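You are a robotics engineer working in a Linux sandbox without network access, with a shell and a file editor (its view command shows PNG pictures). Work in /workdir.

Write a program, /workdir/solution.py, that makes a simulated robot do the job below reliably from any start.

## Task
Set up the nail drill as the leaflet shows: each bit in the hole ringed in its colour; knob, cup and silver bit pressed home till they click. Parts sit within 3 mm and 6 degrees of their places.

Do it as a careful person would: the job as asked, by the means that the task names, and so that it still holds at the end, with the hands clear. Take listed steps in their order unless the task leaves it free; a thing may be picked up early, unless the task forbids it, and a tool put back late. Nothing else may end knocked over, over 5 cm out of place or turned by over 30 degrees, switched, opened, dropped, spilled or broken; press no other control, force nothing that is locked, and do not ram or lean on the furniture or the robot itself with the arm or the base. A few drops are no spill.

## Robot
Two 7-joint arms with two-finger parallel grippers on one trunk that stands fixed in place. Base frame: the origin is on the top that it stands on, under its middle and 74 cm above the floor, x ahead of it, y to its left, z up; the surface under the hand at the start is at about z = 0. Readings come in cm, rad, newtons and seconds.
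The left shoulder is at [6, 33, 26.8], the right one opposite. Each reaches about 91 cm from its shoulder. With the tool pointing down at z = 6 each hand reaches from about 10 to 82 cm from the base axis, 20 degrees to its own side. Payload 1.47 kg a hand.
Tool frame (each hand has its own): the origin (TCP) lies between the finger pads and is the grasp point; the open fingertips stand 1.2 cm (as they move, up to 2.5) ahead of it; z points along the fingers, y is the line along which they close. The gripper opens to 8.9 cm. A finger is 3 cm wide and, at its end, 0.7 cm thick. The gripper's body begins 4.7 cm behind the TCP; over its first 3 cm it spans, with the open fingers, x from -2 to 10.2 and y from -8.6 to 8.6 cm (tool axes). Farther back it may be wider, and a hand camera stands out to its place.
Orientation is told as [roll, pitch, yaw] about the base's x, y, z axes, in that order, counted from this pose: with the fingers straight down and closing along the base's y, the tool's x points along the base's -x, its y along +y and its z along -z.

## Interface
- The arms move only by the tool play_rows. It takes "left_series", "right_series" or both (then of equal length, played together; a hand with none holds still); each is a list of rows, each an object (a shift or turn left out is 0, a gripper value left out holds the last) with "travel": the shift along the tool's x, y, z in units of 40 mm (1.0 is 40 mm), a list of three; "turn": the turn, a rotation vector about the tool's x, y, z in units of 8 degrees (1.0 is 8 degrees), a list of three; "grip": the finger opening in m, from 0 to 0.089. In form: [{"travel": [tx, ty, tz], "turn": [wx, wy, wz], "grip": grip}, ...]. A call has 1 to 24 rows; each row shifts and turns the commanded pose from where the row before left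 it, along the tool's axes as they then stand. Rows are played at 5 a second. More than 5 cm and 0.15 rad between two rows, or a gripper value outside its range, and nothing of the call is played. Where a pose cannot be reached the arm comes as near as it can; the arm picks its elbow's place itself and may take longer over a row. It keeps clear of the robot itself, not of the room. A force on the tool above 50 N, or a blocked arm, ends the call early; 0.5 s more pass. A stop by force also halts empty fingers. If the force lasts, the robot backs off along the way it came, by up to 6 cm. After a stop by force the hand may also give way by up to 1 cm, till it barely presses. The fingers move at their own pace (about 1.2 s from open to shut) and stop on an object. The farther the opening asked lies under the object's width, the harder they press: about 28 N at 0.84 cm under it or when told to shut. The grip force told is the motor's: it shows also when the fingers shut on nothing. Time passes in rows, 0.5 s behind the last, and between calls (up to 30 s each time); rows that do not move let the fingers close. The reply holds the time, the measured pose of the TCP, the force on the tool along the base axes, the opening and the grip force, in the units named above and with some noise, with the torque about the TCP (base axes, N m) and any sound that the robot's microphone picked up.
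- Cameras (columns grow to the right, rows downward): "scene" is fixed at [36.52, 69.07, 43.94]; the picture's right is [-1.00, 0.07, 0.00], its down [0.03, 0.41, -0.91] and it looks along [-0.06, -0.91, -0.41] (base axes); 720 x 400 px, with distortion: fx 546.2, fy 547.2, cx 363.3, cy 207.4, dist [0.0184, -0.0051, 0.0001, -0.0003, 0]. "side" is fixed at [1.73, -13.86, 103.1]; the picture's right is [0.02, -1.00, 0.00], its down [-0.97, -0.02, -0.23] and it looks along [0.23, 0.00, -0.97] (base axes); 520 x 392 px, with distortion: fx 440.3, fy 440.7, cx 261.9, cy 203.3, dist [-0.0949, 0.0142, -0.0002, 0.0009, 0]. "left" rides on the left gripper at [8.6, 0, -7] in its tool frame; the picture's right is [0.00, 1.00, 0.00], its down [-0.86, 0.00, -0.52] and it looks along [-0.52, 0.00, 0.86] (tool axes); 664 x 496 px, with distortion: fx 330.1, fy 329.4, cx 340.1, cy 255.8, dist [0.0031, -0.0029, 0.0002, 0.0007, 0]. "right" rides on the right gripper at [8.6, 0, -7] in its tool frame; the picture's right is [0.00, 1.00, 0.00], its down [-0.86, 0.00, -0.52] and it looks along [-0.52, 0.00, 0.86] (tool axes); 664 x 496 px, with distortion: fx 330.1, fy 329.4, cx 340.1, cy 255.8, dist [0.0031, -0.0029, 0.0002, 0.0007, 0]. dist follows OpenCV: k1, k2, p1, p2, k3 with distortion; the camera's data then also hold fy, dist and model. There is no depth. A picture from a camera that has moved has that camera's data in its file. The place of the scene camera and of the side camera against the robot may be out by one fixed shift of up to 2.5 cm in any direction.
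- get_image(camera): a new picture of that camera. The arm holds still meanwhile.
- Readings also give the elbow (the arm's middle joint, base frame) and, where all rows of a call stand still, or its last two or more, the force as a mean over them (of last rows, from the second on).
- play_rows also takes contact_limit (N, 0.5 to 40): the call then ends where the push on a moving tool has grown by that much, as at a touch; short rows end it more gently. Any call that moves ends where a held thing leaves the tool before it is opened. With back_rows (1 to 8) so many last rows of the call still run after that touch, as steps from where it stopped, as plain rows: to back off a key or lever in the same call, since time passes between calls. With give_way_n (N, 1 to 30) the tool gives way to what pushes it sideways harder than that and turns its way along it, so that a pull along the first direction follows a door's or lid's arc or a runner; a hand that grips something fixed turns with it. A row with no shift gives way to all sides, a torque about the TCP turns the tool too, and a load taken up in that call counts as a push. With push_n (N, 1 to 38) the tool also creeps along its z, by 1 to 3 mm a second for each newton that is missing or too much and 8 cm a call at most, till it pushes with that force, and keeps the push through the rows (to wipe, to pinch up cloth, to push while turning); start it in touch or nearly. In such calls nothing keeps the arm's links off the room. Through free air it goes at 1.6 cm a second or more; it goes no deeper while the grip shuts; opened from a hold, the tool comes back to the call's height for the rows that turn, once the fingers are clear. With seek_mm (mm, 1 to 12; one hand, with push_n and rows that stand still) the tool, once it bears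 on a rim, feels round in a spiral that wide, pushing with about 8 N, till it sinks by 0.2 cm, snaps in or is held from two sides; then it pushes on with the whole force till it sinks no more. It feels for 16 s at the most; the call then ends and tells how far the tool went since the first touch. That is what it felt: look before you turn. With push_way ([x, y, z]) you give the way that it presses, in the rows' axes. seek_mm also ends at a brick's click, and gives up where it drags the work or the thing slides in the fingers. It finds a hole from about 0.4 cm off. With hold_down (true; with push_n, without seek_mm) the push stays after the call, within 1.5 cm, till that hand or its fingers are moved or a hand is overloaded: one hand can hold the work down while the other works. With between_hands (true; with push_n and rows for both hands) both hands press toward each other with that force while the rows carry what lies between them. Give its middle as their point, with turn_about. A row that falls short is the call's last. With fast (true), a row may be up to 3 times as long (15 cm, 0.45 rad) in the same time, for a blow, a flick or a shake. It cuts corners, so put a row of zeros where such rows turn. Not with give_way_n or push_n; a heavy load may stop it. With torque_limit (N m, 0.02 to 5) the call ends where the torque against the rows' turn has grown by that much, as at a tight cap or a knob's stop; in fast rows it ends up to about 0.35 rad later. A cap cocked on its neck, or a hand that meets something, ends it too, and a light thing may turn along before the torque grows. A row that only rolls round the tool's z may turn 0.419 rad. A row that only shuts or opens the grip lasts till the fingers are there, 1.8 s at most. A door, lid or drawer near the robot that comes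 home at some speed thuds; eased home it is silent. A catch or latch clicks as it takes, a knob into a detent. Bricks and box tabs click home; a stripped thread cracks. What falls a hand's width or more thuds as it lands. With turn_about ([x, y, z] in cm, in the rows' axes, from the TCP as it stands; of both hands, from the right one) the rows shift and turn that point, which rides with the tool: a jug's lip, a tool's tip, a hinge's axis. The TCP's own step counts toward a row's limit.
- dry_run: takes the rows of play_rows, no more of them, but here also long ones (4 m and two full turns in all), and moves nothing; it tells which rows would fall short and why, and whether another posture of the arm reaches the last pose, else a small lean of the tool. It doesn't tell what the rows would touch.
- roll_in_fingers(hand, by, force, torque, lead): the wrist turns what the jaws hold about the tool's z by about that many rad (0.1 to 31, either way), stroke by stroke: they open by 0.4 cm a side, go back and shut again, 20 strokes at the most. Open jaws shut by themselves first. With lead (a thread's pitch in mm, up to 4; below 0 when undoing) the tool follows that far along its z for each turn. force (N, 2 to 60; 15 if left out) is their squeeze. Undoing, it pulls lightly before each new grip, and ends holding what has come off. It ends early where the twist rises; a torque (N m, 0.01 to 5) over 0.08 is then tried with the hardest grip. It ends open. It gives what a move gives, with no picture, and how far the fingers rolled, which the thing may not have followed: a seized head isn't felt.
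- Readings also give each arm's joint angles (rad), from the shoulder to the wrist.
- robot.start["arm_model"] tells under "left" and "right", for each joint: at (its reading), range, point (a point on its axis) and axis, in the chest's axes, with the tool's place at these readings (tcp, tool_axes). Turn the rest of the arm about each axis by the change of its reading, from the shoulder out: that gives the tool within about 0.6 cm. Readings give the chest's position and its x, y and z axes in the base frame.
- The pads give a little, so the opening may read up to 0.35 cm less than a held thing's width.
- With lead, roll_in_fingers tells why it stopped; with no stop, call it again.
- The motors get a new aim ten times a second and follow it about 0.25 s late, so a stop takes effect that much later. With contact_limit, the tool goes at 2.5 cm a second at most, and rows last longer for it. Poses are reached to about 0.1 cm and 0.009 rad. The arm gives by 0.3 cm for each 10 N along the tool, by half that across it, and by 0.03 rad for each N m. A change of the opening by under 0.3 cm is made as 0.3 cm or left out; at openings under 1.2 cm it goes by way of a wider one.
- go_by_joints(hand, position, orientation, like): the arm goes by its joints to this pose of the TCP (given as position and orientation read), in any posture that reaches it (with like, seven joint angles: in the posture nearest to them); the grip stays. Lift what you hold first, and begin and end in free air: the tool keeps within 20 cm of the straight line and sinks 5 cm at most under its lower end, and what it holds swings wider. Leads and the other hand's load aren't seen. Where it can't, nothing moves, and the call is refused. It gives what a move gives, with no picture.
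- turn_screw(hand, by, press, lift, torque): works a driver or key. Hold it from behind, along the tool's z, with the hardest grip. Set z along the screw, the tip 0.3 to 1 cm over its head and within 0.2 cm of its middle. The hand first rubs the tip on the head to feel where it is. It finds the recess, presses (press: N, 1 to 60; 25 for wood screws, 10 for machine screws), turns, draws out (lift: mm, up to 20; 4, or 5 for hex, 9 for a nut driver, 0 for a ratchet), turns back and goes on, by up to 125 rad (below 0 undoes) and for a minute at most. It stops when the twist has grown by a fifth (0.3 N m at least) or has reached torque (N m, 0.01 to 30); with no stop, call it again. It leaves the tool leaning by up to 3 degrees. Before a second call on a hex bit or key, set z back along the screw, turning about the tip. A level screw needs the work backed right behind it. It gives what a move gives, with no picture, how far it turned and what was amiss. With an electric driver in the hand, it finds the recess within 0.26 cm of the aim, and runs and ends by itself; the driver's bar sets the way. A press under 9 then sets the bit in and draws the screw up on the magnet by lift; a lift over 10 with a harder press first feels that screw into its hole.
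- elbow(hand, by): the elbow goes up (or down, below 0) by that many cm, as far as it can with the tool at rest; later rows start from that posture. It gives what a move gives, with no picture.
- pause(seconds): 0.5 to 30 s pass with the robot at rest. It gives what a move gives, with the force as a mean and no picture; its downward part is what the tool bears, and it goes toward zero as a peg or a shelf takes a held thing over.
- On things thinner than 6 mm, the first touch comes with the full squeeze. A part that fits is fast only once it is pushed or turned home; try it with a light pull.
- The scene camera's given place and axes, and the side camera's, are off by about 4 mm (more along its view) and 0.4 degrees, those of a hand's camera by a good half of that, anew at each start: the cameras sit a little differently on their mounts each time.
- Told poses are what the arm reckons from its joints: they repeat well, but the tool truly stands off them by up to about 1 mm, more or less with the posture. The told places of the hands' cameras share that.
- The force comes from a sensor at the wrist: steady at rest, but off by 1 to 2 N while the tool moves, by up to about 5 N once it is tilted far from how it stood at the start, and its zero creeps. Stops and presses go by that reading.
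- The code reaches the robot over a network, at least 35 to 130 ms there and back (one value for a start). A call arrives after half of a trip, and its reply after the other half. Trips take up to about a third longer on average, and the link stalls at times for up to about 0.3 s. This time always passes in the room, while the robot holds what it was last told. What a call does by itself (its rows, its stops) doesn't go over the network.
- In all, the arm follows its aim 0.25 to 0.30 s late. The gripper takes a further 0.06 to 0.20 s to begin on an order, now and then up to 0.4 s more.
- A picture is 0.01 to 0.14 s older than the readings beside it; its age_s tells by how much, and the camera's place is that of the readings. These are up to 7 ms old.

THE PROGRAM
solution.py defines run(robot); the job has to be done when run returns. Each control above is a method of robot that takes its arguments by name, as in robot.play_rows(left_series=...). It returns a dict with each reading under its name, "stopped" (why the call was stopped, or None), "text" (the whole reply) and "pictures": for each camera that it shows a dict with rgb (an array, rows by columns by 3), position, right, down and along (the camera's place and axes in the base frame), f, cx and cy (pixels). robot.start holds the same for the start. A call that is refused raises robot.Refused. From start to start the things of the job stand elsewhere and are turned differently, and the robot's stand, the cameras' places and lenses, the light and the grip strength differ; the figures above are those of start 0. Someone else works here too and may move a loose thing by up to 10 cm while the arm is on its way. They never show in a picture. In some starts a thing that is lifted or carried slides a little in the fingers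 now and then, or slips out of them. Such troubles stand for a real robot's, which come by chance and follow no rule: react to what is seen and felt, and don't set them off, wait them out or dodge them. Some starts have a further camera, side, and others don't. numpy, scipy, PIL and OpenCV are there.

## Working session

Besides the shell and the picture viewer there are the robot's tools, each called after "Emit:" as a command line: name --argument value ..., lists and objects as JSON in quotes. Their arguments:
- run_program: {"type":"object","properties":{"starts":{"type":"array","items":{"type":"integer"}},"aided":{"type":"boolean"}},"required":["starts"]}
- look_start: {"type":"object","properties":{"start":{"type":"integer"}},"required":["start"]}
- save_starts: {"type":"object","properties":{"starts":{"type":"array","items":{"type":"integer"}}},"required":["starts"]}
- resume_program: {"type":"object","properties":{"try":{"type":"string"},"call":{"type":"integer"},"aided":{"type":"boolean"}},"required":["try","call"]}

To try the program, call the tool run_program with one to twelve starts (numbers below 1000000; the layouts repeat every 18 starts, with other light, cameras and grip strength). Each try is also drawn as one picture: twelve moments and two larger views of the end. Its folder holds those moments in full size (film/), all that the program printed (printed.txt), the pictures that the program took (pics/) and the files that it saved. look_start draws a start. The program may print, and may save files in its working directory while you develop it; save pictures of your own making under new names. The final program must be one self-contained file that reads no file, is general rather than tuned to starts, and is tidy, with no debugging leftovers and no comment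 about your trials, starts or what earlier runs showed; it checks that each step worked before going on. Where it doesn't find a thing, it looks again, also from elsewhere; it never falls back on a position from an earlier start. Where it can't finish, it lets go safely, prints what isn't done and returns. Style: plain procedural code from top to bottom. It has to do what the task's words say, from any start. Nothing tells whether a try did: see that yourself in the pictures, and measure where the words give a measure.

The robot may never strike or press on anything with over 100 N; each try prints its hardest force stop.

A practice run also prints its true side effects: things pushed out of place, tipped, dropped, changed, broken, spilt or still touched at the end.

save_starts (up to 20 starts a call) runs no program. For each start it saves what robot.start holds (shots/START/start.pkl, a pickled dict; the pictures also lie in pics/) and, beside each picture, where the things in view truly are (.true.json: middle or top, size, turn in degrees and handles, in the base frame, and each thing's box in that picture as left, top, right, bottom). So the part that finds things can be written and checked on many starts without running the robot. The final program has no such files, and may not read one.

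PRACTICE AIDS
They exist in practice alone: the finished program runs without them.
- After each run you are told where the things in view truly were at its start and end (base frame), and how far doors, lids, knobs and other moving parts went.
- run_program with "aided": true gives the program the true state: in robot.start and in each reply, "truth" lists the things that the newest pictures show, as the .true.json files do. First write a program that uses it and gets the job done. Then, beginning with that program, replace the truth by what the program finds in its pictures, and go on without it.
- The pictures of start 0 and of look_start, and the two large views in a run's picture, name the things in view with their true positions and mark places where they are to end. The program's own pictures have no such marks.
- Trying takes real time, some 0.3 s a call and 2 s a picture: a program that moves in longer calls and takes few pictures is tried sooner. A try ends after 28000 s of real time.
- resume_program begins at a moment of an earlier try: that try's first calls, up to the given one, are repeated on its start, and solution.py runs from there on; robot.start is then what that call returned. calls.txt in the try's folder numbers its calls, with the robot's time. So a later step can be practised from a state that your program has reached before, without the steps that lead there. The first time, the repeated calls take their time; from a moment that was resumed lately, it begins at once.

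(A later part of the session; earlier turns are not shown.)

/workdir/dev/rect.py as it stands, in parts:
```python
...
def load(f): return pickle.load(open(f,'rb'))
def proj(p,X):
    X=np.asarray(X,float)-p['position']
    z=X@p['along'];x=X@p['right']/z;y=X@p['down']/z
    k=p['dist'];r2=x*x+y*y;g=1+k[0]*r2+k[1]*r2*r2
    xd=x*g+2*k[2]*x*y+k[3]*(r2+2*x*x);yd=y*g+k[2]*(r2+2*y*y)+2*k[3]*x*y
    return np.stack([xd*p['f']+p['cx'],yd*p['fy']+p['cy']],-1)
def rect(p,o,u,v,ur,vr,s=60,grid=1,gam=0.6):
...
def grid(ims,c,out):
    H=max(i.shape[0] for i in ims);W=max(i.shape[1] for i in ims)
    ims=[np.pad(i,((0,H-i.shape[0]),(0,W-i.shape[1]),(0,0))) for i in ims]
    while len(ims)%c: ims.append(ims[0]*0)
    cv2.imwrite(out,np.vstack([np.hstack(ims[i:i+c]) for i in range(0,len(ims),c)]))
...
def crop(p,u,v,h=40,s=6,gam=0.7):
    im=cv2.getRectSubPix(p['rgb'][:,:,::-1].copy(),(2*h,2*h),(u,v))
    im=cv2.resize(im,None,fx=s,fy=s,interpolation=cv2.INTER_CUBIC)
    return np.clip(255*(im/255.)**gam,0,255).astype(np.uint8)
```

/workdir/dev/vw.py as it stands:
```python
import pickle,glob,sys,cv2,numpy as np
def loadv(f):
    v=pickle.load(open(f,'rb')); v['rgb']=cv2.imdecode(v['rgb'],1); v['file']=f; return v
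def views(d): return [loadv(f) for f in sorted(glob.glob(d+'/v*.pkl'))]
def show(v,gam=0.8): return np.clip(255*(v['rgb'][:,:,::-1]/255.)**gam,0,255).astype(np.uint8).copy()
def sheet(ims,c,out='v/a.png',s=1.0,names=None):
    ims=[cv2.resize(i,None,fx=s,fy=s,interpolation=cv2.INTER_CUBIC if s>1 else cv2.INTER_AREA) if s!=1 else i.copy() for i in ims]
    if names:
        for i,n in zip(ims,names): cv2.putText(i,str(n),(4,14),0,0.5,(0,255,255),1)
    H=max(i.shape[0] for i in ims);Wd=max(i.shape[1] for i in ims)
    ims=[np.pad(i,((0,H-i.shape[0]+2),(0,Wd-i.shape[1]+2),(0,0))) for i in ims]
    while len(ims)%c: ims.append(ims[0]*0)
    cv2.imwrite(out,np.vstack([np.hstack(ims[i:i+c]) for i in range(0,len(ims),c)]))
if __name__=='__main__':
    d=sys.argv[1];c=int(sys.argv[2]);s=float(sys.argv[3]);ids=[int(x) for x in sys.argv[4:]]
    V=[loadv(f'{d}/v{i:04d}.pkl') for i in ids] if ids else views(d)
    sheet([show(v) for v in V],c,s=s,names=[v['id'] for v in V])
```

Emit:
run_program --starts '[19,20,21,22,23,24,25,26,27,28,29,31]' --aided true

```text
start 19: the program ran to its end; ended at 44 s after 33 calls; force stops 0; side effects: none; picture: runs/008_start19/film.png
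truly, at the start (base frame, cm): bit block middle [4.5, -18.0, 1.7], turned 136.0 degrees; green bullet bit middle [34.9, 3.1, 3.0], turned 91.0 degrees; yellow barrel bit middle [34.7, 12.7, 2.8], turned 91.0 degrees; pink cone bit middle [35.0, -3.3, 2.8], turned 91.0 degrees; blue ball bit middle [29.6, -2.9, 0.4], turned 23.0 degrees; white flame bit middle [34.9, -0.1, 2.8], turned 91.0 degrees; red drum bit middle [24.8, 7.4, 0.6], turned 15.0 degrees; wire brush middle [35.0, -6.4, 3.7], turned 91.0 degrees; orange sanding sleeve middle [36.4, -52.9, 1.0], turned 13.0 degrees; orange sanding sleeve middle [28.8, -44.5, 1.0], turned 81.0 degrees; purple sanding sleeve middle [33.1, -51.4, 1.0], turned 111.0 degrees; purple sanding sleeve middle [28.5, -60.3, 1.0], turned -76.0 degrees; clear hood middle [46.8, 6.2, 2.8], turned 91.0 degrees; drill handpiece middle [40.5, -46.9, 1.8], turned -1.0 degrees; speed knob middle [18.5, -48.6, 0.9], turned 57.0 degrees; charging cup middle [47.5, -41.0, 1.8], turned 150.0 degrees
truly, at the end (base frame, cm): bit block middle [4.5, -18.0, 1.7], turned 136.0 degrees; green bullet bit middle [34.9, 3.1, 3.0], turned 91.0 degrees; yellow barrel bit middle [34.7, 12.7, 2.8], turned 91.0 degrees; blue ball bit middle [29.6, -2.9, 0.4], turned 23.0 degrees; white flame bit middle [34.9, -0.1, 2.8], turned 91.0 degrees; red drum bit middle [24.8, 7.4, 0.6], turned 15.0 degrees; wire brush middle [35.0, -6.4, 3.7], turned 91.0 degrees; orange sanding sleeve middle [36.4, -52.9, 1.0], turned 13.0 degrees; orange sanding sleeve middle [28.8, -44.5, 1.0], turned 81.0 degrees; purple sanding sleeve middle [33.1, -51.4, 1.0], turned 111.0 degrees; purple sanding sleeve middle [28.5, -60.3, 1.0], turned -76.0 degrees; clear hood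 middle [46.8, 6.2, 2.8], turned 91.0 degrees; drill handpiece middle [40.5, -46.9, 1.8], turned -1.0 degrees; speed knob middle [18.5, -48.6, 0.9], turned 57.0 degrees; charging cup middle [47.5, -41.0, 1.8], turned 150.0 degrees; silver carbide bit middle [34.8, 6.3, 2.7], turned 91.0 degrees

start 20: the program ran to its end; ended at 44 s after 33 calls; force stops 0; side effects: none; picture: runs/008_start20/film.png
truly, at the start (base frame, cm): bit block middle [13.7, 63.5, 1.7], turned 97.0 degrees; green bullet bit middle [33.2, 51.6, 3.0], turned 87.0 degrees; yellow barrel bit middle [33.7, 61.2, 2.8], turned 87.0 degrees; pink cone bit middle [32.8, 45.2, 2.8], turned 87.0 degrees; blue ball bit middle [14.7, 39.8, 0.4], turned 3.0 degrees; white flame bit middle [33.0, 48.4, 2.8], turned 87.0 degrees; red drum bit middle [20.6, 58.3, 0.6], turned -49.0 degrees; wire brush middle [32.6, 42.1, 3.7], turned 87.0 degrees; orange sanding sleeve middle [25.8, 5.6, 1.0], turned -92.0 degrees; purple sanding sleeve middle [45.1, 19.9, 1.0], turned 99.0 degrees; clear hood middle [42.7, 58.6, 2.8], turned 74.0 degrees; drill handpiece middle [41.8, -0.9, 1.8], turned 8.0 degrees; speed knob middle [49.6, 20.2, 0.9], turned 28.0 degrees; charging cup middle [18.7, 27.5, 1.8], turned 26.0 degrees; silver carbide bit middle [33.4, 54.8, 2.7], turned 87.0 degrees; handpiece rest middle [41.6, 0.5, 0.7], turned -82.0 degrees
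truly, at the end (base frame, cm): bit block middle [13.7, 63.5, 1.7], turned 97.0 degrees; green bullet bit middle [33.2, 51.6, 3.0], turned 87.0 degrees; yellow barrel bit middle [33.7, 61.2, 2.8], turned 87.0 degrees; pink cone bit middle [32.8, 45.2, 2.8], turned 87.0 degrees; blue ball bit middle [14.7, 39.8, 0.4], turned 3.0 degrees; white flame bit middle [33.0, 48.4, 2.8], turned 87.0 degrees; red drum bit middle [20.6, 58.3, 0.6], turned -49.0 degrees; wire brush middle [32.6, 42.1, 3.7], turned 87.0 degrees; orange sanding sleeve middle [25.8, 5.6, 1.0], turned -92.0 degrees; purple sanding sleeve middle [45.1, 19.9, 1.0], turned 99.0 degrees; clear hood middle [42.7, 58.6, 2.8], turned 74.0 degrees; drill handpiece middle [41.8, -0.9, 1.8], turned 8.0 degrees; speed knob middle [49.6, 20.2, 0.9], turned 28.0 degrees; charging cup middle [18.7, 27.5, 1.8], turned 26.0 degrees; silver carbide bit middle [33.4, 54.8, 2.7], turned 87.0 degrees; bit strip middle [33.3, 53.3, 1.0], turned -93.0 degrees

start 21: the program ran to its end; ended at 44 s after 33 calls; force stops 0; side effects: none; picture: runs/008_start21/film.png
truly, at the start (base frame, cm): bit block middle [19.0, 50.8, 1.7], turned -137.0 degrees; green bullet bit middle [31.9, 57.9, 3.0], turned 83.0 degrees; yellow barrel bit middle [33.1, 67.4, 2.8], turned 83.0 degrees; pink cone bit middle [31.2, 51.5, 2.8], turned 83.0 degrees; blue ball bit middle [49.8, 28.2, 0.4], turned -81.0 degrees; white flame bit middle [31.5, 54.7, 2.8], turned 83.0 degrees; red drum bit middle [49.8, 36.1, 0.6], turned 77.0 degrees; wire brush middle [30.8, 48.5, 3.7], turned 83.0 degrees; orange sanding sleeve middle [42.2, 0.9, 1.0], turned 25.0 degrees; orange sanding sleeve middle [36.5, -14.8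, 1.0], turned -168.0 degrees; purple sanding sleeve middle [47.2, -9.1, 1.0], turned -87.0 degrees; purple sanding sleeve middle [31.9, 7.8, 1.0], turned 8.0 degrees; clear hood middle [50.5, 59.6, 2.8], turned -161.0 degrees; drill handpiece middle [31.4, -1.8, 1.8], turned -5.0 degrees; speed knob middle [18.6, 9.2, 0.9], turned 169.0 degrees; charging cup middle [8.6, 3.0, 1.8], turned 24.0 degrees
truly, at the end (base frame, cm): bit block middle [19.0, 50.8, 1.7], turned -137.0 degrees; green bullet bit middle [31.9, 57.9, 3.0], turned 83.0 degrees; yellow barrel bit middle [33.1, 67.4, 2.8], turned 83.0 degrees; pink cone bit middle [31.2, 51.5, 2.8], turned 83.0 degrees; blue ball bit middle [49.8, 28.2, 0.4], turned -81.0 degrees; white flame bit middle [31.5, 54.7, 2.8], turned 83.0 degrees; red drum bit middle [49.8, 36.1, 0.6], turned 77.0 degrees; wire brush middle [30.8, 48.5, 3.7], turned 83.0 degrees; orange sanding sleeve middle [42.2, 0.9, 1.0], turned 25.0 degrees; orange sanding sleeve middle [36.5, -14.8, 1.0], turned -168.0 degrees; purple sanding sleeve middle [47.2, -9.1, 1.0], turned -87.0 degrees; purple sanding sleeve middle [31.9, 7.8, 1.0], turned 8.0 degrees; clear hood middle [50.5, 59.6, 2.8], turned -161.0 degrees; drill handpiece middle [31.4, -1.8, 1.8], turned -5.0 degrees; speed knob middle [18.6, 9.2, 0.9], turned 169.0 degrees; charging cup middle [8.6, 3.0, 1.8], turned 24.0 degrees

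start 22: the program ran to its end; ended at 46 s after 34 calls; force stops 0; side effects: none; picture: runs/008_start22/film.png
truly, at the start (base frame, cm): bit block middle [18.0, 13.1, 1.7], turned -90.0 degrees; green bullet bit middle [34.5, 13.3, 3.0], turned 90.0 degrees; yellow barrel bit middle [34.5, 22.9, 2.8], turned 90.0 degrees; pink cone bit middle [34.5, 6.9, 2.8], turned 90.0 degrees; blue ball bit middle [10.6, -10.9, 0.4], turned 88.0 degrees; white flame bit middle [34.5, 10.1, 2.8], turned 90.0 degrees; red drum bit middle [28.9, 25.6, 0.6], turned 100.0 degrees; wire brush middle [34.5, 3.8, 3.7], turned 90.0 degrees; orange sanding sleeve middle [22.4, -50.8, 1.0], turned 59.0 degrees; orange sanding sleeve middle [15.2, -19.3, 1.0], turned 12.0 degrees; purple sanding sleeve middle [43.8, -31.1, 1.0], turned -147.0 degrees; purple sanding sleeve middle [17.8, -12.5, 1.0], turned 12.0 degrees; clear hood middle [48.1, 19.1, 2.8], turned -160.0 degrees; drill handpiece middle [38.1, -42.6, 1.8], turned 26.0 degrees; speed knob middle [40.1, 6.4, 0.9], turned -81.0 degrees; charging cup middle [43.4, -19.0, 1.8], turned -90.0 degrees
truly, at the end (base frame, cm): bit block middle [18.0, 13.1, 1.7], turned -90.0 degrees; green bullet bit middle [34.5, 13.3, 3.0], turned 90.0 degrees; yellow barrel bit middle [34.5, 22.9, 2.8], turned 90.0 degrees; pink cone bit middle [34.5, 6.9, 2.8], turned 90.0 degrees; blue ball bit middle [10.6, -10.9, 0.4], turned 88.0 degrees; white flame bit middle [34.5, 10.1, 2.8], turned 90.0 degrees; red drum bit middle [28.9, 25.6, 0.6], turned 100.0 degrees; wire brush middle [34.5, 3.8, 3.7], turned 90.0 degrees; orange sanding sleeve middle [22.4, -50.8, 1.0], turned 59.0 degrees; orange sanding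 sleeve middle [15.2, -19.3, 1.0], turned 12.0 degrees; purple sanding sleeve middle [43.8, -31.1, 1.0], turned -147.0 degrees; purple sanding sleeve middle [17.8, -12.5, 1.0], turned 12.0 degrees; clear hood middle [48.1, 19.1, 2.8], turned -160.0 degrees; drill handpiece middle [38.1, -42.6, 1.8], turned 26.0 degrees; speed knob middle [40.1, 6.4, 0.9], turned -81.0 degrees; charging cup middle [43.4, -19.0, 1.8], turned -90.0 degrees

start 23: the program ran to its end; ended at 42 s after 34 calls; force stops 0; side effects: none; picture: runs/008_start23/film.png
truly, at the start (base frame, cm): bit block middle [7.2, 19.2, 1.7], turned -53.0 degrees; green bullet bit middle [35.2, 32.2, 3.0], turned 97.0 degrees; yellow barrel bit middle [34.1, 41.8, 2.8], turned 97.0 degrees; pink cone bit middle [36.0, 25.9, 2.8], turned 97.0 degrees; blue ball bit middle [34.5, 47.9, 0.4], turned -55.0 degrees; white flame bit middle [35.6, 29.0, 2.8], turned 97.0 degrees; red drum bit middle [45.5, 4.7, 0.6], turned -8.0 degrees; wire brush middle [36.3, 22.8, 3.7], turned 97.0 degrees; orange sanding sleeve middle [17.3, -37.2, 1.0], turned 114.0 degrees; orange sanding sleeve middle [25.0, -20.3, 1.0], turned 117.0 degrees; purple sanding sleeve middle [28.7, -19.5, 1.0], turned 25.0 degrees; clear hood middle [51.6, 27.1, 2.8], turned -9.0 degrees; drill handpiece middle [36.9, -21.2, 1.8], turned 30.0 degrees; speed knob middle [26.4, -32.1, 0.9], turned -163.0 degrees; charging cup middle [16.5, 3.1, 1.8], turned 29.0 degrees; silver carbide bit middle [34.8, 35.4, 2.7], turned 97.0 degrees
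truly, at the end (base frame, cm): bit block middle [7.2, 19.2, 1.7], turned -53.0 degrees; green bullet bit middle [35.2, 32.2, 3.0], turned 97.0 degrees; yellow barrel bit middle [34.1, 41.8, 2.8], turned 97.0 degrees; blue ball bit middle [34.5, 47.9, 0.4], turned -55.0 degrees; white flame bit middle [35.6, 29.0, 2.8], turned 97.0 degrees; red drum bit middle [45.5, 4.7, 0.6], turned -8.0 degrees; wire brush middle [36.3, 22.8, 3.7], turned 97.0 degrees; orange sanding sleeve middle [17.3, -37.2, 1.0], turned 114.0 degrees; orange sanding sleeve middle [25.0, -20.3, 1.0], turned 117.0 degrees; purple sanding sleeve middle [4.2, -24.2, 1.0], turned 170.0 degrees; purple sanding sleeve middle [28.7, -19.5, 1.0], turned 25.0 degrees; clear hood middle [51.6, 27.1, 2.8], turned -9.0 degrees; drill handpiece middle [36.9, -21.2, 1.8], turned 30.0 degrees; speed knob middle [26.4, -32.1, 0.9], turned -163.0 degrees; charging cup middle [16.5, 3.1, 1.8], turned 29.0 degrees; silver carbide bit middle [34.8, 35.4, 2.7], turned 97.0 degrees

start 24: the program ran to its end; ended at 49 s after 34 calls; force stops 0; side effects: none; picture: runs/008_start24/film.png
truly, at the start (base frame, cm): bit block middle [9.5, 15.7, 1.7], turned 81.0 degrees; green bullet bit middle [38.1, 12.1, 3.0], turned 88.0 degrees; yellow barrel bit middle [38.4, 21.7, 2.8], turned 88.0 degrees; pink cone bit middle [37.9, 5.7, 2.8], turned 88.0 degrees; blue ball bit middle [19.4, 25.0, 0.4], turned -156.0 degrees; white flame bit middle [38.0, 8.9, 2.8], turned 88.0 degrees; red drum bit middle [27.1, 9.4, 0.6], turned -153.0 degrees; wire brush middle [37.8, 2.6, 3.7], turned 88.0 degrees; orange sanding sleeve middle [36.3, -32.9, 1.0], turned 61.0 degrees; orange sanding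 sleeve middle [15.7, -28.2, 1.0], turned -157.0 degrees; purple sanding sleeve middle [25.4, -30.9, 1.0], turned 70.0 degrees; purple sanding sleeve middle [29.6, -31.9, 1.0], turned 52.0 degrees; clear hood middle [47.2, -0.4, 2.8], turned 96.0 degrees; drill handpiece middle [30.5, -41.8, 1.8], turned -11.0 degrees; speed knob middle [18.4, -8.5, 0.9], turned 46.0 degrees; charging cup middle [17.0, -21.6, 1.8], turned 146.0 degrees
truly, at the end (base frame, cm): bit block middle [9.5, 15.7, 1.7], turned 81.0 degrees; green bullet bit middle [38.1, 12.1, 3.0], turned 88.0 degrees; yellow barrel bit middle [38.4, 21.7, 2.8], turned 88.0 degrees; blue ball bit middle [19.4, 25.0, 0.4], turned -156.0 degrees; white flame bit middle [38.0, 8.9, 2.8], turned 88.0 degrees; red drum bit middle [27.1, 9.4, 0.6], turned -153.0 degrees; wire brush middle [37.8, 2.6, 3.7], turned 88.0 degrees; orange sanding sleeve middle [36.3, -32.9, 1.0], turned 61.0 degrees; orange sanding sleeve middle [15.7, -28.2, 1.0], turned -157.0 degrees; purple sanding sleeve middle [25.4, -30.9, 1.0], turned 70.0 degrees; purple sanding sleeve middle [29.6, -31.9, 1.0], turned 52.0 degrees; clear hood middle [47.2, -0.4, 2.8], turned 96.0 degrees; drill handpiece middle [30.5, -41.8, 1.8], turned -11.0 degrees; speed knob middle [18.4, -8.5, 0.9], turned 46.0 degrees; charging cup middle [17.0, -21.6, 1.8], turned 146.0 degrees; silver carbide bit middle [38.2, 15.3, 2.7], turned 88.0 degrees

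start 25: the program ran to its end; ended at 46 s after 34 calls; force stops 0; side effects: none; picture: runs/008_start25/film.png
truly, at the start (base frame, cm): bit block middle [13.3, 10.7, 1.7], turned -37.0 degrees; green bullet bit middle [34.6, 20.6, 3.0], turned 87.0 degrees; yellow barrel bit middle [35.0, 30.2, 2.8], turned 87.0 degrees; pink cone bit middle [34.2, 14.2, 2.8], turned 87.0 degrees; blue ball bit middle [44.5, 7.8, 0.4], turned -93.0 degrees; white flame bit middle [34.4, 17.4, 2.8], turned 87.0 degrees; red drum bit middle [21.8, 24.0, 0.6], turned -3.0 degrees; wire brush middle [34.1, 11.1, 3.7], turned 87.0 degrees; orange sanding sleeve middle [46.5, -8.3, 1.0], turned 86.0 degrees; orange sanding sleeve middle [17.2, -10.7, 1.0], turned 168.0 degrees; purple sanding sleeve middle [33.2, -26.8, 1.0], turned 6.0 degrees; purple sanding sleeve middle [27.3, -26.2, 1.0], turned -31.0 degrees; clear hood middle [48.4, 29.9, 2.8], turned 40.0 degrees; drill handpiece middle [44.8, -23.1, 1.8], turned -2.0 degrees; speed knob middle [42.0, -12.4, 0.9], turned 77.0 degrees; charging cup middle [39.7, -35.1, 1.8], turned 146.0 degrees
truly, at the end (base frame, cm): bit block middle [13.3, 10.7, 1.7], turned -37.0 degrees; green bullet bit middle [34.6, 20.6, 3.0], turned 87.0 degrees; yellow barrel bit middle [35.0, 30.2, 2.8], turned 87.0 degrees; red drum bit middle [21.8, 24.0, 0.6], turned -3.0 degrees; wire brush middle [34.1, 11.1, 3.7], turned 87.0 degrees; orange sanding sleeve middle [46.5, -8.3, 1.0], turned 86.0 degrees; orange sanding sleeve middle [17.2, -10.7, 1.0], turned 168.0 degrees; purple sanding sleeve middle [33.2, -26.8, 1.0], turned 6.0 degrees; purple sanding sleeve middle [27.3, -26.2, 1.0], turned -31.0 degrees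; clear hood middle [48.4, 29.9, 2.8], turned 40.0 degrees; drill handpiece middle [44.8, -23.1, 1.8], turned -2.0 degrees; speed knob middle [42.0, -12.4, 0.9], turned 77.0 degrees; charging cup middle [39.7, -35.1, 1.8], turned 146.0 degrees; bit strip middle [34.6, 22.3, 1.0], turned -93.0 degrees

start 26: the program ran to its end; ended at 45 s after 34 calls; force stops 0; side effects: none; picture: runs/008_start26/film.png
truly, at the start (base frame, cm): bit block middle [9.2, -14.3, 1.7], turned -101.0 degrees; green bullet bit middle [35.5, 14.6, 3.0], turned 94.0 degrees; yellow barrel bit middle [34.9, 24.2, 2.8], turned 94.0 degrees; pink cone bit middle [35.9, 8.3, 2.8], turned 94.0 degrees; blue ball bit middle [25.5, 18.4, 0.4], turned -125.0 degrees; white flame bit middle [35.7, 11.5, 2.8], turned 94.0 degrees; red drum bit middle [25.9, 3.1, 0.6], turned 33.0 degrees; wire brush middle [36.1, 5.2, 3.7], turned 94.0 degrees; orange sanding sleeve middle [42.0, -0.2, 1.0], turned -64.0 degrees; orange sanding sleeve middle [24.5, -34.7, 1.0], turned 153.0 degrees; purple sanding sleeve middle [14.9, -28.6, 1.0], turned 72.0 degrees; purple sanding sleeve middle [26.8, -42.2, 1.0], turned 109.0 degrees; clear hood middle [48.6, 16.8, 2.8], turned 122.0 degrees; drill handpiece middle [46.2, -41.3, 1.8], turned -7.0 degrees; speed knob middle [45.8, -22.9, 0.9], turned 72.0 degrees; charging cup middle [43.6, -8.6, 1.8], turned 59.0 degrees
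truly, at the end (base frame, cm): bit block middle [9.2, -14.3, 1.7], turned -101.0 degrees; green bullet bit middle [35.5, 14.6, 3.0], turned 94.0 degrees; yellow barrel bit middle [34.9, 24.2, 2.8], turned 94.0 degrees; blue ball bit middle [25.5, 18.4, 0.4], turned -125.0 degrees; white flame bit middle [35.7, 11.5, 2.8], turned 94.0 degrees; red drum bit middle [25.9, 3.1, 0.6], turned 33.0 degrees; wire brush middle [36.1, 5.2, 3.7], turned 94.0 degrees; orange sanding sleeve middle [42.0, -0.2, 1.0], turned -64.0 degrees; orange sanding sleeve middle [24.5, -34.7, 1.0], turned 153.0 degrees; purple sanding sleeve middle [14.9, -28.6, 1.0], turned 72.0 degrees; purple sanding sleeve middle [26.8, -42.2, 1.0], turned 109.0 degrees; clear hood middle [48.6, 16.8, 2.8], turned 122.0 degrees; drill handpiece middle [46.2, -41.3, 1.8], turned -7.0 degrees; speed knob middle [45.8, -22.9, 0.9], turned 72.0 degrees; charging cup middle [43.6, -8.6, 1.8], turned 59.0 degrees; silver carbide bit middle [35.3, 17.8, 2.7], turned 94.0 degrees

start 27: the program ran to its end; ended at 47 s after 34 calls; force stops 0; side effects: none; picture: runs/008_start27/film.png
truly, at the start (base frame, cm): bit block middle [22.2, 16.9, 1.7], turned 32.0 degrees; green bullet bit middle [37.4, 11.1, 3.0], turned 86.0 degrees; yellow barrel bit middle [38.1, 20.7, 2.8], turned 86.0 degrees; pink cone bit middle [36.9, 4.7, 2.8], turned 86.0 degrees; blue ball bit middle [20.3, -5.4, 0.4], turned -11.0 degrees; white flame bit middle [37.1, 7.9, 2.8], turned 86.0 degrees; red drum bit middle [27.8, 32.5, 0.6], turned -154.0 degrees; wire brush middle [36.7, 1.6, 3.7], turned 86.0 degrees; orange sanding sleeve middle [42.4, -32.9, 1.0], turned -160.0 degrees; orange sanding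 sleeve middle [43.4, -8.4, 1.0], turned -99.0 degrees; purple sanding sleeve middle [16.2, -31.4, 1.0], turned 6.0 degrees; purple sanding sleeve middle [14.2, -43.0, 1.0], turned -20.0 degrees; clear hood middle [51.4, 17.9, 2.8], turned -174.0 degrees; drill handpiece middle [34.4, -36.8, 1.8], turned 7.0 degrees; speed knob middle [3.3, -44.1, 0.9], turned 172.0 degrees; charging cup middle [27.6, -45.0, 1.8], turned -104.0 degrees
truly, at the end (base frame, cm): bit block middle [22.2, 16.9, 1.7], turned 32.0 degrees; green bullet bit middle [37.4, 11.1, 3.0], turned 86.0 degrees; yellow barrel bit middle [38.1, 20.7, 2.8], turned 86.0 degrees; blue ball bit middle [20.3, -5.4, 0.4], turned -11.0 degrees; red drum bit middle [27.8, 32.5, 0.6], turned -154.0 degrees; wire brush middle [36.7, 1.6, 3.7], turned 86.0 degrees; orange sanding sleeve middle [42.4, -32.9, 1.0], turned -160.0 degrees; orange sanding sleeve middle [43.4, -8.4, 1.0], turned -99.0 degrees; purple sanding sleeve middle [16.2, -31.4, 1.0], turned 6.0 degrees; purple sanding sleeve middle [14.2, -43.0, 1.0], turned -20.0 degrees; clear hood middle [51.4, 17.9, 2.8], turned -174.0 degrees; drill handpiece middle [34.4, -36.8, 1.8], turned 7.0 degrees; speed knob middle [3.3, -44.1, 0.9], turned 172.0 degrees; charging cup middle [27.6, -45.0, 1.8], turned -104.0 degrees; handpiece rest middle [34.2, -35.4, 0.7], turned -83.0 degrees

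start 28: the program ran to its end; ended at 40 s after 29 calls; force stops 0; side effects: none; picture: runs/008_start28/film.png
truly, at the start (base frame, cm): bit block middle [11.8, 19.7, 1.7], turned 22.0 degrees; green bullet bit middle [31.6, 24.1, 3.0], turned 84.0 degrees; yellow barrel bit middle [32.6, 33.7, 2.8], turned 84.0 degrees; pink cone bit middle [31.0, 17.8, 2.8], turned 84.0 degrees; blue ball bit middle [48.6, -0.9, 0.4], turned 15.0 degrees; white flame bit middle [31.3, 21.0, 2.8], turned 84.0 degrees; red drum bit middle [52.8, 31.3, 0.6], turned -52.0 degrees; wire brush middle [30.6, 14.7, 3.7], turned 84.0 degrees; orange sanding sleeve middle [25.1, -23.2, 1.0], turned 6.0 degrees; orange sanding sleeve middle [46.6, -30.5, 1.0], turned -159.0 degrees; purple sanding sleeve middle [32.0, -46.0, 1.0], turned 104.0 degrees; purple sanding sleeve middle [34.2, -40.7, 1.0], turned 163.0 degrees; clear hood middle [45.2, 15.0, 2.8], turned -75.0 degrees; drill handpiece middle [39.5, -33.8, 1.8], turned 14.0 degrees; speed knob middle [14.5, 3.0, 0.9], turned 87.0 degrees; charging cup middle [16.6, -20.6, 1.8], turned -26.0 degrees
truly, at the end (base frame, cm): bit block middle [11.8, 19.7, 1.7], turned 22.0 degrees; green bullet bit middle [31.6, 24.1, 3.0], turned 84.0 degrees; yellow barrel bit middle [32.6, 33.7, 2.8], turned 84.0 degrees; pink cone bit middle [31.0, 17.8, 2.8], turned 84.0 degrees; blue ball bit middle [48.6, -0.9, 0.4], turned 15.0 degrees; white flame bit middle [31.3, 21.0, 2.8], turned 84.0 degrees; red drum bit middle [52.8, 31.3, 0.6], turned -52.0 degrees; wire brush middle [30.6, 14.7, 3.7], turned 84.0 degrees; orange sanding sleeve middle [25.1, -23.2, 1.0], turned 6.0 degrees; orange sanding sleeve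 middle [46.6, -30.5, 1.0], turned -159.0 degrees; purple sanding sleeve middle [32.0, -46.0, 1.0], turned 104.0 degrees; purple sanding sleeve middle [34.2, -40.7, 1.0], turned 163.0 degrees; clear hood middle [45.2, 15.0, 2.8], turned -75.0 degrees; drill handpiece middle [39.5, -33.8, 1.8], turned 14.0 degrees; speed knob middle [14.5, 3.0, 0.9], turned 87.0 degrees; charging cup middle [16.6, -20.6, 1.8], turned -26.0 degrees

start 29: the program ran to its end; ended at 48 s after 34 calls; force stops 0; side effects: none; picture: runs/008_start29/film.png
truly, at the start (base frame, cm): bit block middle [44.5, 12.1, 1.7], turned -109.0 degrees; green bullet bit middle [34.5, 23.3, 3.0], turned 90.0 degrees; yellow barrel bit middle [34.5, 32.9, 2.8], turned 90.0 degrees; pink cone bit middle [34.5, 16.9, 2.8], turned 90.0 degrees; blue ball bit middle [18.6, 9.2, 0.4], turned -160.0 degrees; white flame bit middle [34.5, 20.1, 2.8], turned 90.0 degrees; red drum bit middle [20.0, 30.3, 0.6], turned 79.0 degrees; wire brush middle [34.5, 13.8, 3.7], turned 90.0 degrees; orange sanding sleeve middle [47.3, -39.8, 1.0], turned -51.0 degrees; orange sanding sleeve middle [18.0, -12.4, 1.0], turned 94.0 degrees; purple sanding sleeve middle [40.1, -38.9, 1.0], turned -135.0 degrees; purple sanding sleeve middle [35.2, -43.0, 1.0], turned -38.0 degrees; clear hood middle [51.2, 27.5, 2.8], turned -159.0 degrees; drill handpiece middle [44.0, -17.9, 1.8], turned -7.0 degrees; speed knob middle [40.2, -32.7, 0.9], turned -119.0 degrees; charging cup middle [29.8, -24.5, 1.8], turned -74.0 degrees
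truly, at the end (base frame, cm): bit block middle [44.5, 12.1, 1.7], turned -109.0 degrees; green bullet bit middle [34.5, 23.3, 3.0], turned 90.0 degrees; yellow barrel bit middle [34.5, 32.9, 2.8], turned 90.0 degrees; blue ball bit middle [18.6, 9.2, 0.4], turned -160.0 degrees; red drum bit middle [20.0, 30.3, 0.6], turned 79.0 degrees; wire brush middle [34.5, 13.8, 3.7], turned 90.0 degrees; orange sanding sleeve middle [47.3, -39.8, 1.0], turned -51.0 degrees; orange sanding sleeve middle [18.0, -12.4, 1.0], turned 94.0 degrees; purple sanding sleeve middle [40.1, -38.9, 1.0], turned -135.0 degrees; purple sanding sleeve middle [35.2, -43.0, 1.0], turned -38.0 degrees; clear hood middle [51.2, 27.5, 2.8], turned -159.0 degrees; drill handpiece middle [44.0, -17.9, 1.8], turned -7.0 degrees; speed knob middle [40.2, -32.7, 0.9], turned -119.0 degrees; charging cup middle [29.8, -24.5, 1.8], turned -74.0 degrees; bit strip middle [34.5, 25.0, 1.0], turned -90.0 degrees

start 31: the program ran to its end; ended at 44 s after 34 calls; force stops 0; side effects: none; picture: runs/008_start31/film.png
truly, at the start (base frame, cm): bit block middle [8.6, 10.6, 1.7], turned 178.0 degrees; green bullet bit middle [29.5, 18.3, 3.0], turned 90.0 degrees; yellow barrel bit middle [29.5, 27.9, 2.8], turned 90.0 degrees; pink cone bit middle [29.5, 11.9, 2.8], turned 90.0 degrees; blue ball bit middle [14.1, 24.0, 0.4], turned 92.0 degrees; white flame bit middle [29.5, 15.1, 2.8], turned 90.0 degrees; red drum bit middle [7.2, 19.4, 0.6], turned 83.0 degrees; wire brush middle [29.5, 8.8, 3.7], turned 90.0 degrees; orange sanding sleeve middle [18.0, -35.6, 1.0], turned 23.0 degrees; orange sanding sleeve middle [44.6, -26.2, 1.0], turned 24.0 degrees; purple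 sanding sleeve middle [39.2, -21.8, 1.0], turned -113.0 degrees; purple sanding sleeve middle [29.5, -49.8, 1.0], turned -155.0 degrees; clear hood middle [46.9, 22.3, 2.8], turned -55.0 degrees; drill handpiece middle [29.2, -34.4, 1.8], turned -26.0 degrees; speed knob middle [44.1, -14.6, 0.9], turned -50.0 degrees; charging cup middle [11.1, -18.5, 1.8], turned 19.0 degrees
truly, at the end (base frame, cm): bit block middle [8.6, 10.6, 1.7], turned 178.0 degrees; green bullet bit middle [29.5, 18.3, 3.0], turned 90.0 degrees; yellow barrel bit middle [29.5, 27.9, 2.8], turned 90.0 degrees; pink cone bit middle [29.5, 11.9, 2.8], turned 90.0 degrees; blue ball bit middle [14.1, 24.0, 0.4], turned 92.0 degrees; white flame bit middle [29.5, 15.1, 2.8], turned 90.0 degrees; red drum bit middle [7.2, 19.4, 0.6], turned 83.0 degrees; wire brush middle [29.5, 8.8, 3.7], turned 90.0 degrees; orange sanding sleeve middle [18.0, -35.6, 1.0], turned 23.0 degrees; orange sanding sleeve middle [44.6, -26.2, 1.0], turned 24.0 degrees; purple sanding sleeve middle [39.2, -21.8, 1.0], turned -113.0 degrees; purple sanding sleeve middle [29.5, -49.8, 1.0], turned -155.0 degrees; clear hood middle [46.9, 22.3, 2.8], turned -55.0 degrees; drill handpiece middle [29.2, -34.4, 1.8], turned -26.0 degrees; speed knob middle [44.1, -14.6, 0.9], turned -50.0 degrees; charging cup middle [11.1, -18.5, 1.8], turned 19.0 degrees
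```

```bash
cd /workdir; grep -l "STOP\|REFUSED\|Trace" runs/008*/log.txt; grep -h "STOP\|REFUSED" runs/008*/log.txt | cut -c1-330 | head; python - <<'E'
import sys;sys.path.insert(0,'dev')
from vw import *
seen={}
for d in glob.glob('runs/00[78]*'):
    for f in glob.glob(d+'/v*.pkl'):
        t=pickle.load(open(f,'rb'))['truth']
        for x in (t or []): seen.setdefault(x['name'],x)
for k in seen:
    if k in('bit strip','handpiece rest') or 'leaf' in k or 'base' in k: print(seen[k])
print(list(seen))
from rect import *
L=lambda n:load(f'runs/004_start0/{n}.pkl')
ims=[]
p=L('rack_a')
ims.append(rect(p,(36.5,0,0),(0,1,0),(0,0,-1),(1.5,17.5),(-7.5,0),s=80,grid=0.5))
p=L('rack_b')
ims.append(rect(p,(36.35,0,0),(0,1,0),(0,0,-1),(11,27),(-7.5,0),s=80,grid=0.5))
grid(ims,1,'v/a.png')
E
```

```text
{'name': 'bit strip', 'centre': [34.5, 25.0, 1.0], 'size': [26.0, 4.4, 2.0], 'yaw': -90.0, 'tilt': 0, 'foot_top_z': [0.0, 2.0]}
{'name': 'handpiece rest', 'centre': [44.1, -16.5, 0.7], 'size': [8.0, 4.0, 1.3], 'yaw': -97.0, 'tilt': 0, 'foot_top_z': [0.0, 1.3]}
{'name': 'nail drill leaflet', 'centre': [61.0, -18.5, 13.3], 'size': [42.0, 19.3, 26.5], 'yaw': -83.0, 'tilt': 0, 'foot_top_z': [0.0, 26.5]}
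['bit block', 'green bullet bit', 'yellow barrel bit', 'blue ball bit', 'red drum bit', 'wire brush', 'orange sanding sleeve', 'purple sanding sleeve', 'clear hood', 'drill handpiece', 'speed knob', 'charging cup', 'bit strip', 'pink cone bit', 'white flame bit', 'handpiece rest', 'silver carbide bit', 'nail drill leaflet']
```

View /workdir/v/a.png

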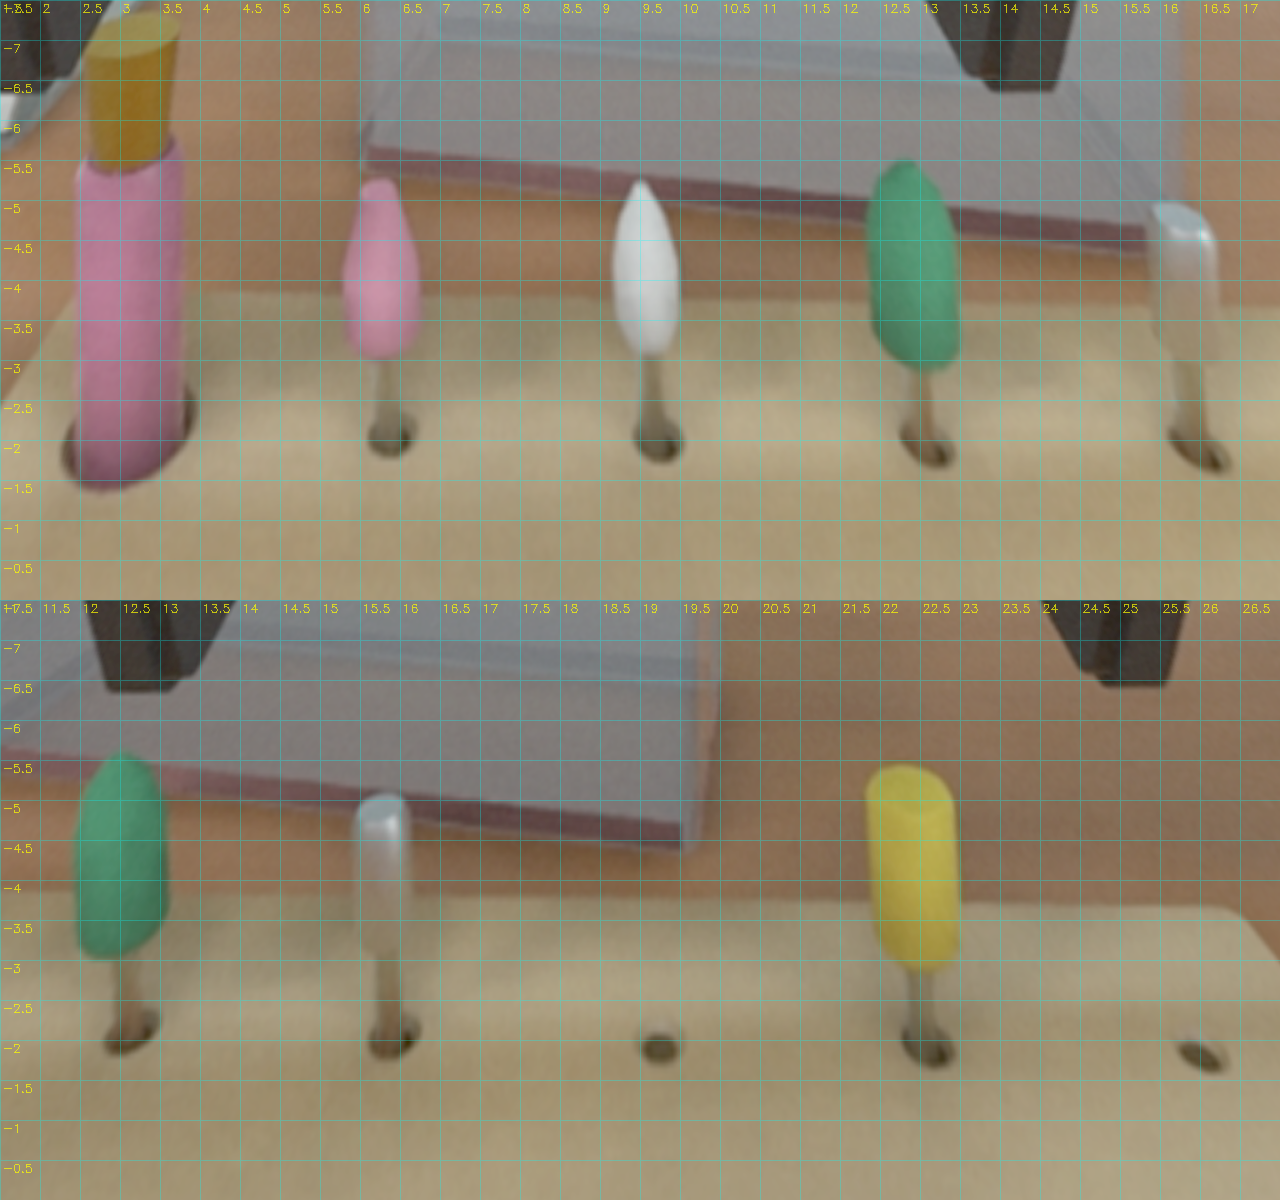

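```bash
cd /workdir; python - <<'E'
import sys;sys.path.insert(0,'dev')
from rect import *
L=lambda n:load(f'runs/004_start0/{n}.pkl')
def c(n,X,h=45,s=5):
    p=L(n);u=proj(p,X);return crop(p,float(u[0]),float(u[1]),h,s)
ims=[c('red_a',(62.1,4.4,.6),56,4),c('cup_b',(6.2,-7.1,.4),45),c('sleeve_a',(22.6,-47.7,1),45),c('knob_a',(17.9,-52,.9),56,4),
c('cup_b',(14.1,-8.6,1.8),75,3),c('block_a',(14.1,-8.6,1.8),45),c('hp_b',(36.5,-40,1.8),75,3),c('hp_c',(38.2,-36.1,1.8),112,2),
c('base_b',(27,-23.7,5.5),28,8),c('base_b',(33.3,-23.7,5),56,4),c('block_b',(19.1,9,2.5),75,3),c('hp_a',(39,-33,1),75,3)]
grid(ims,4,'v/a.png')
E
```

```text
(no output)
```

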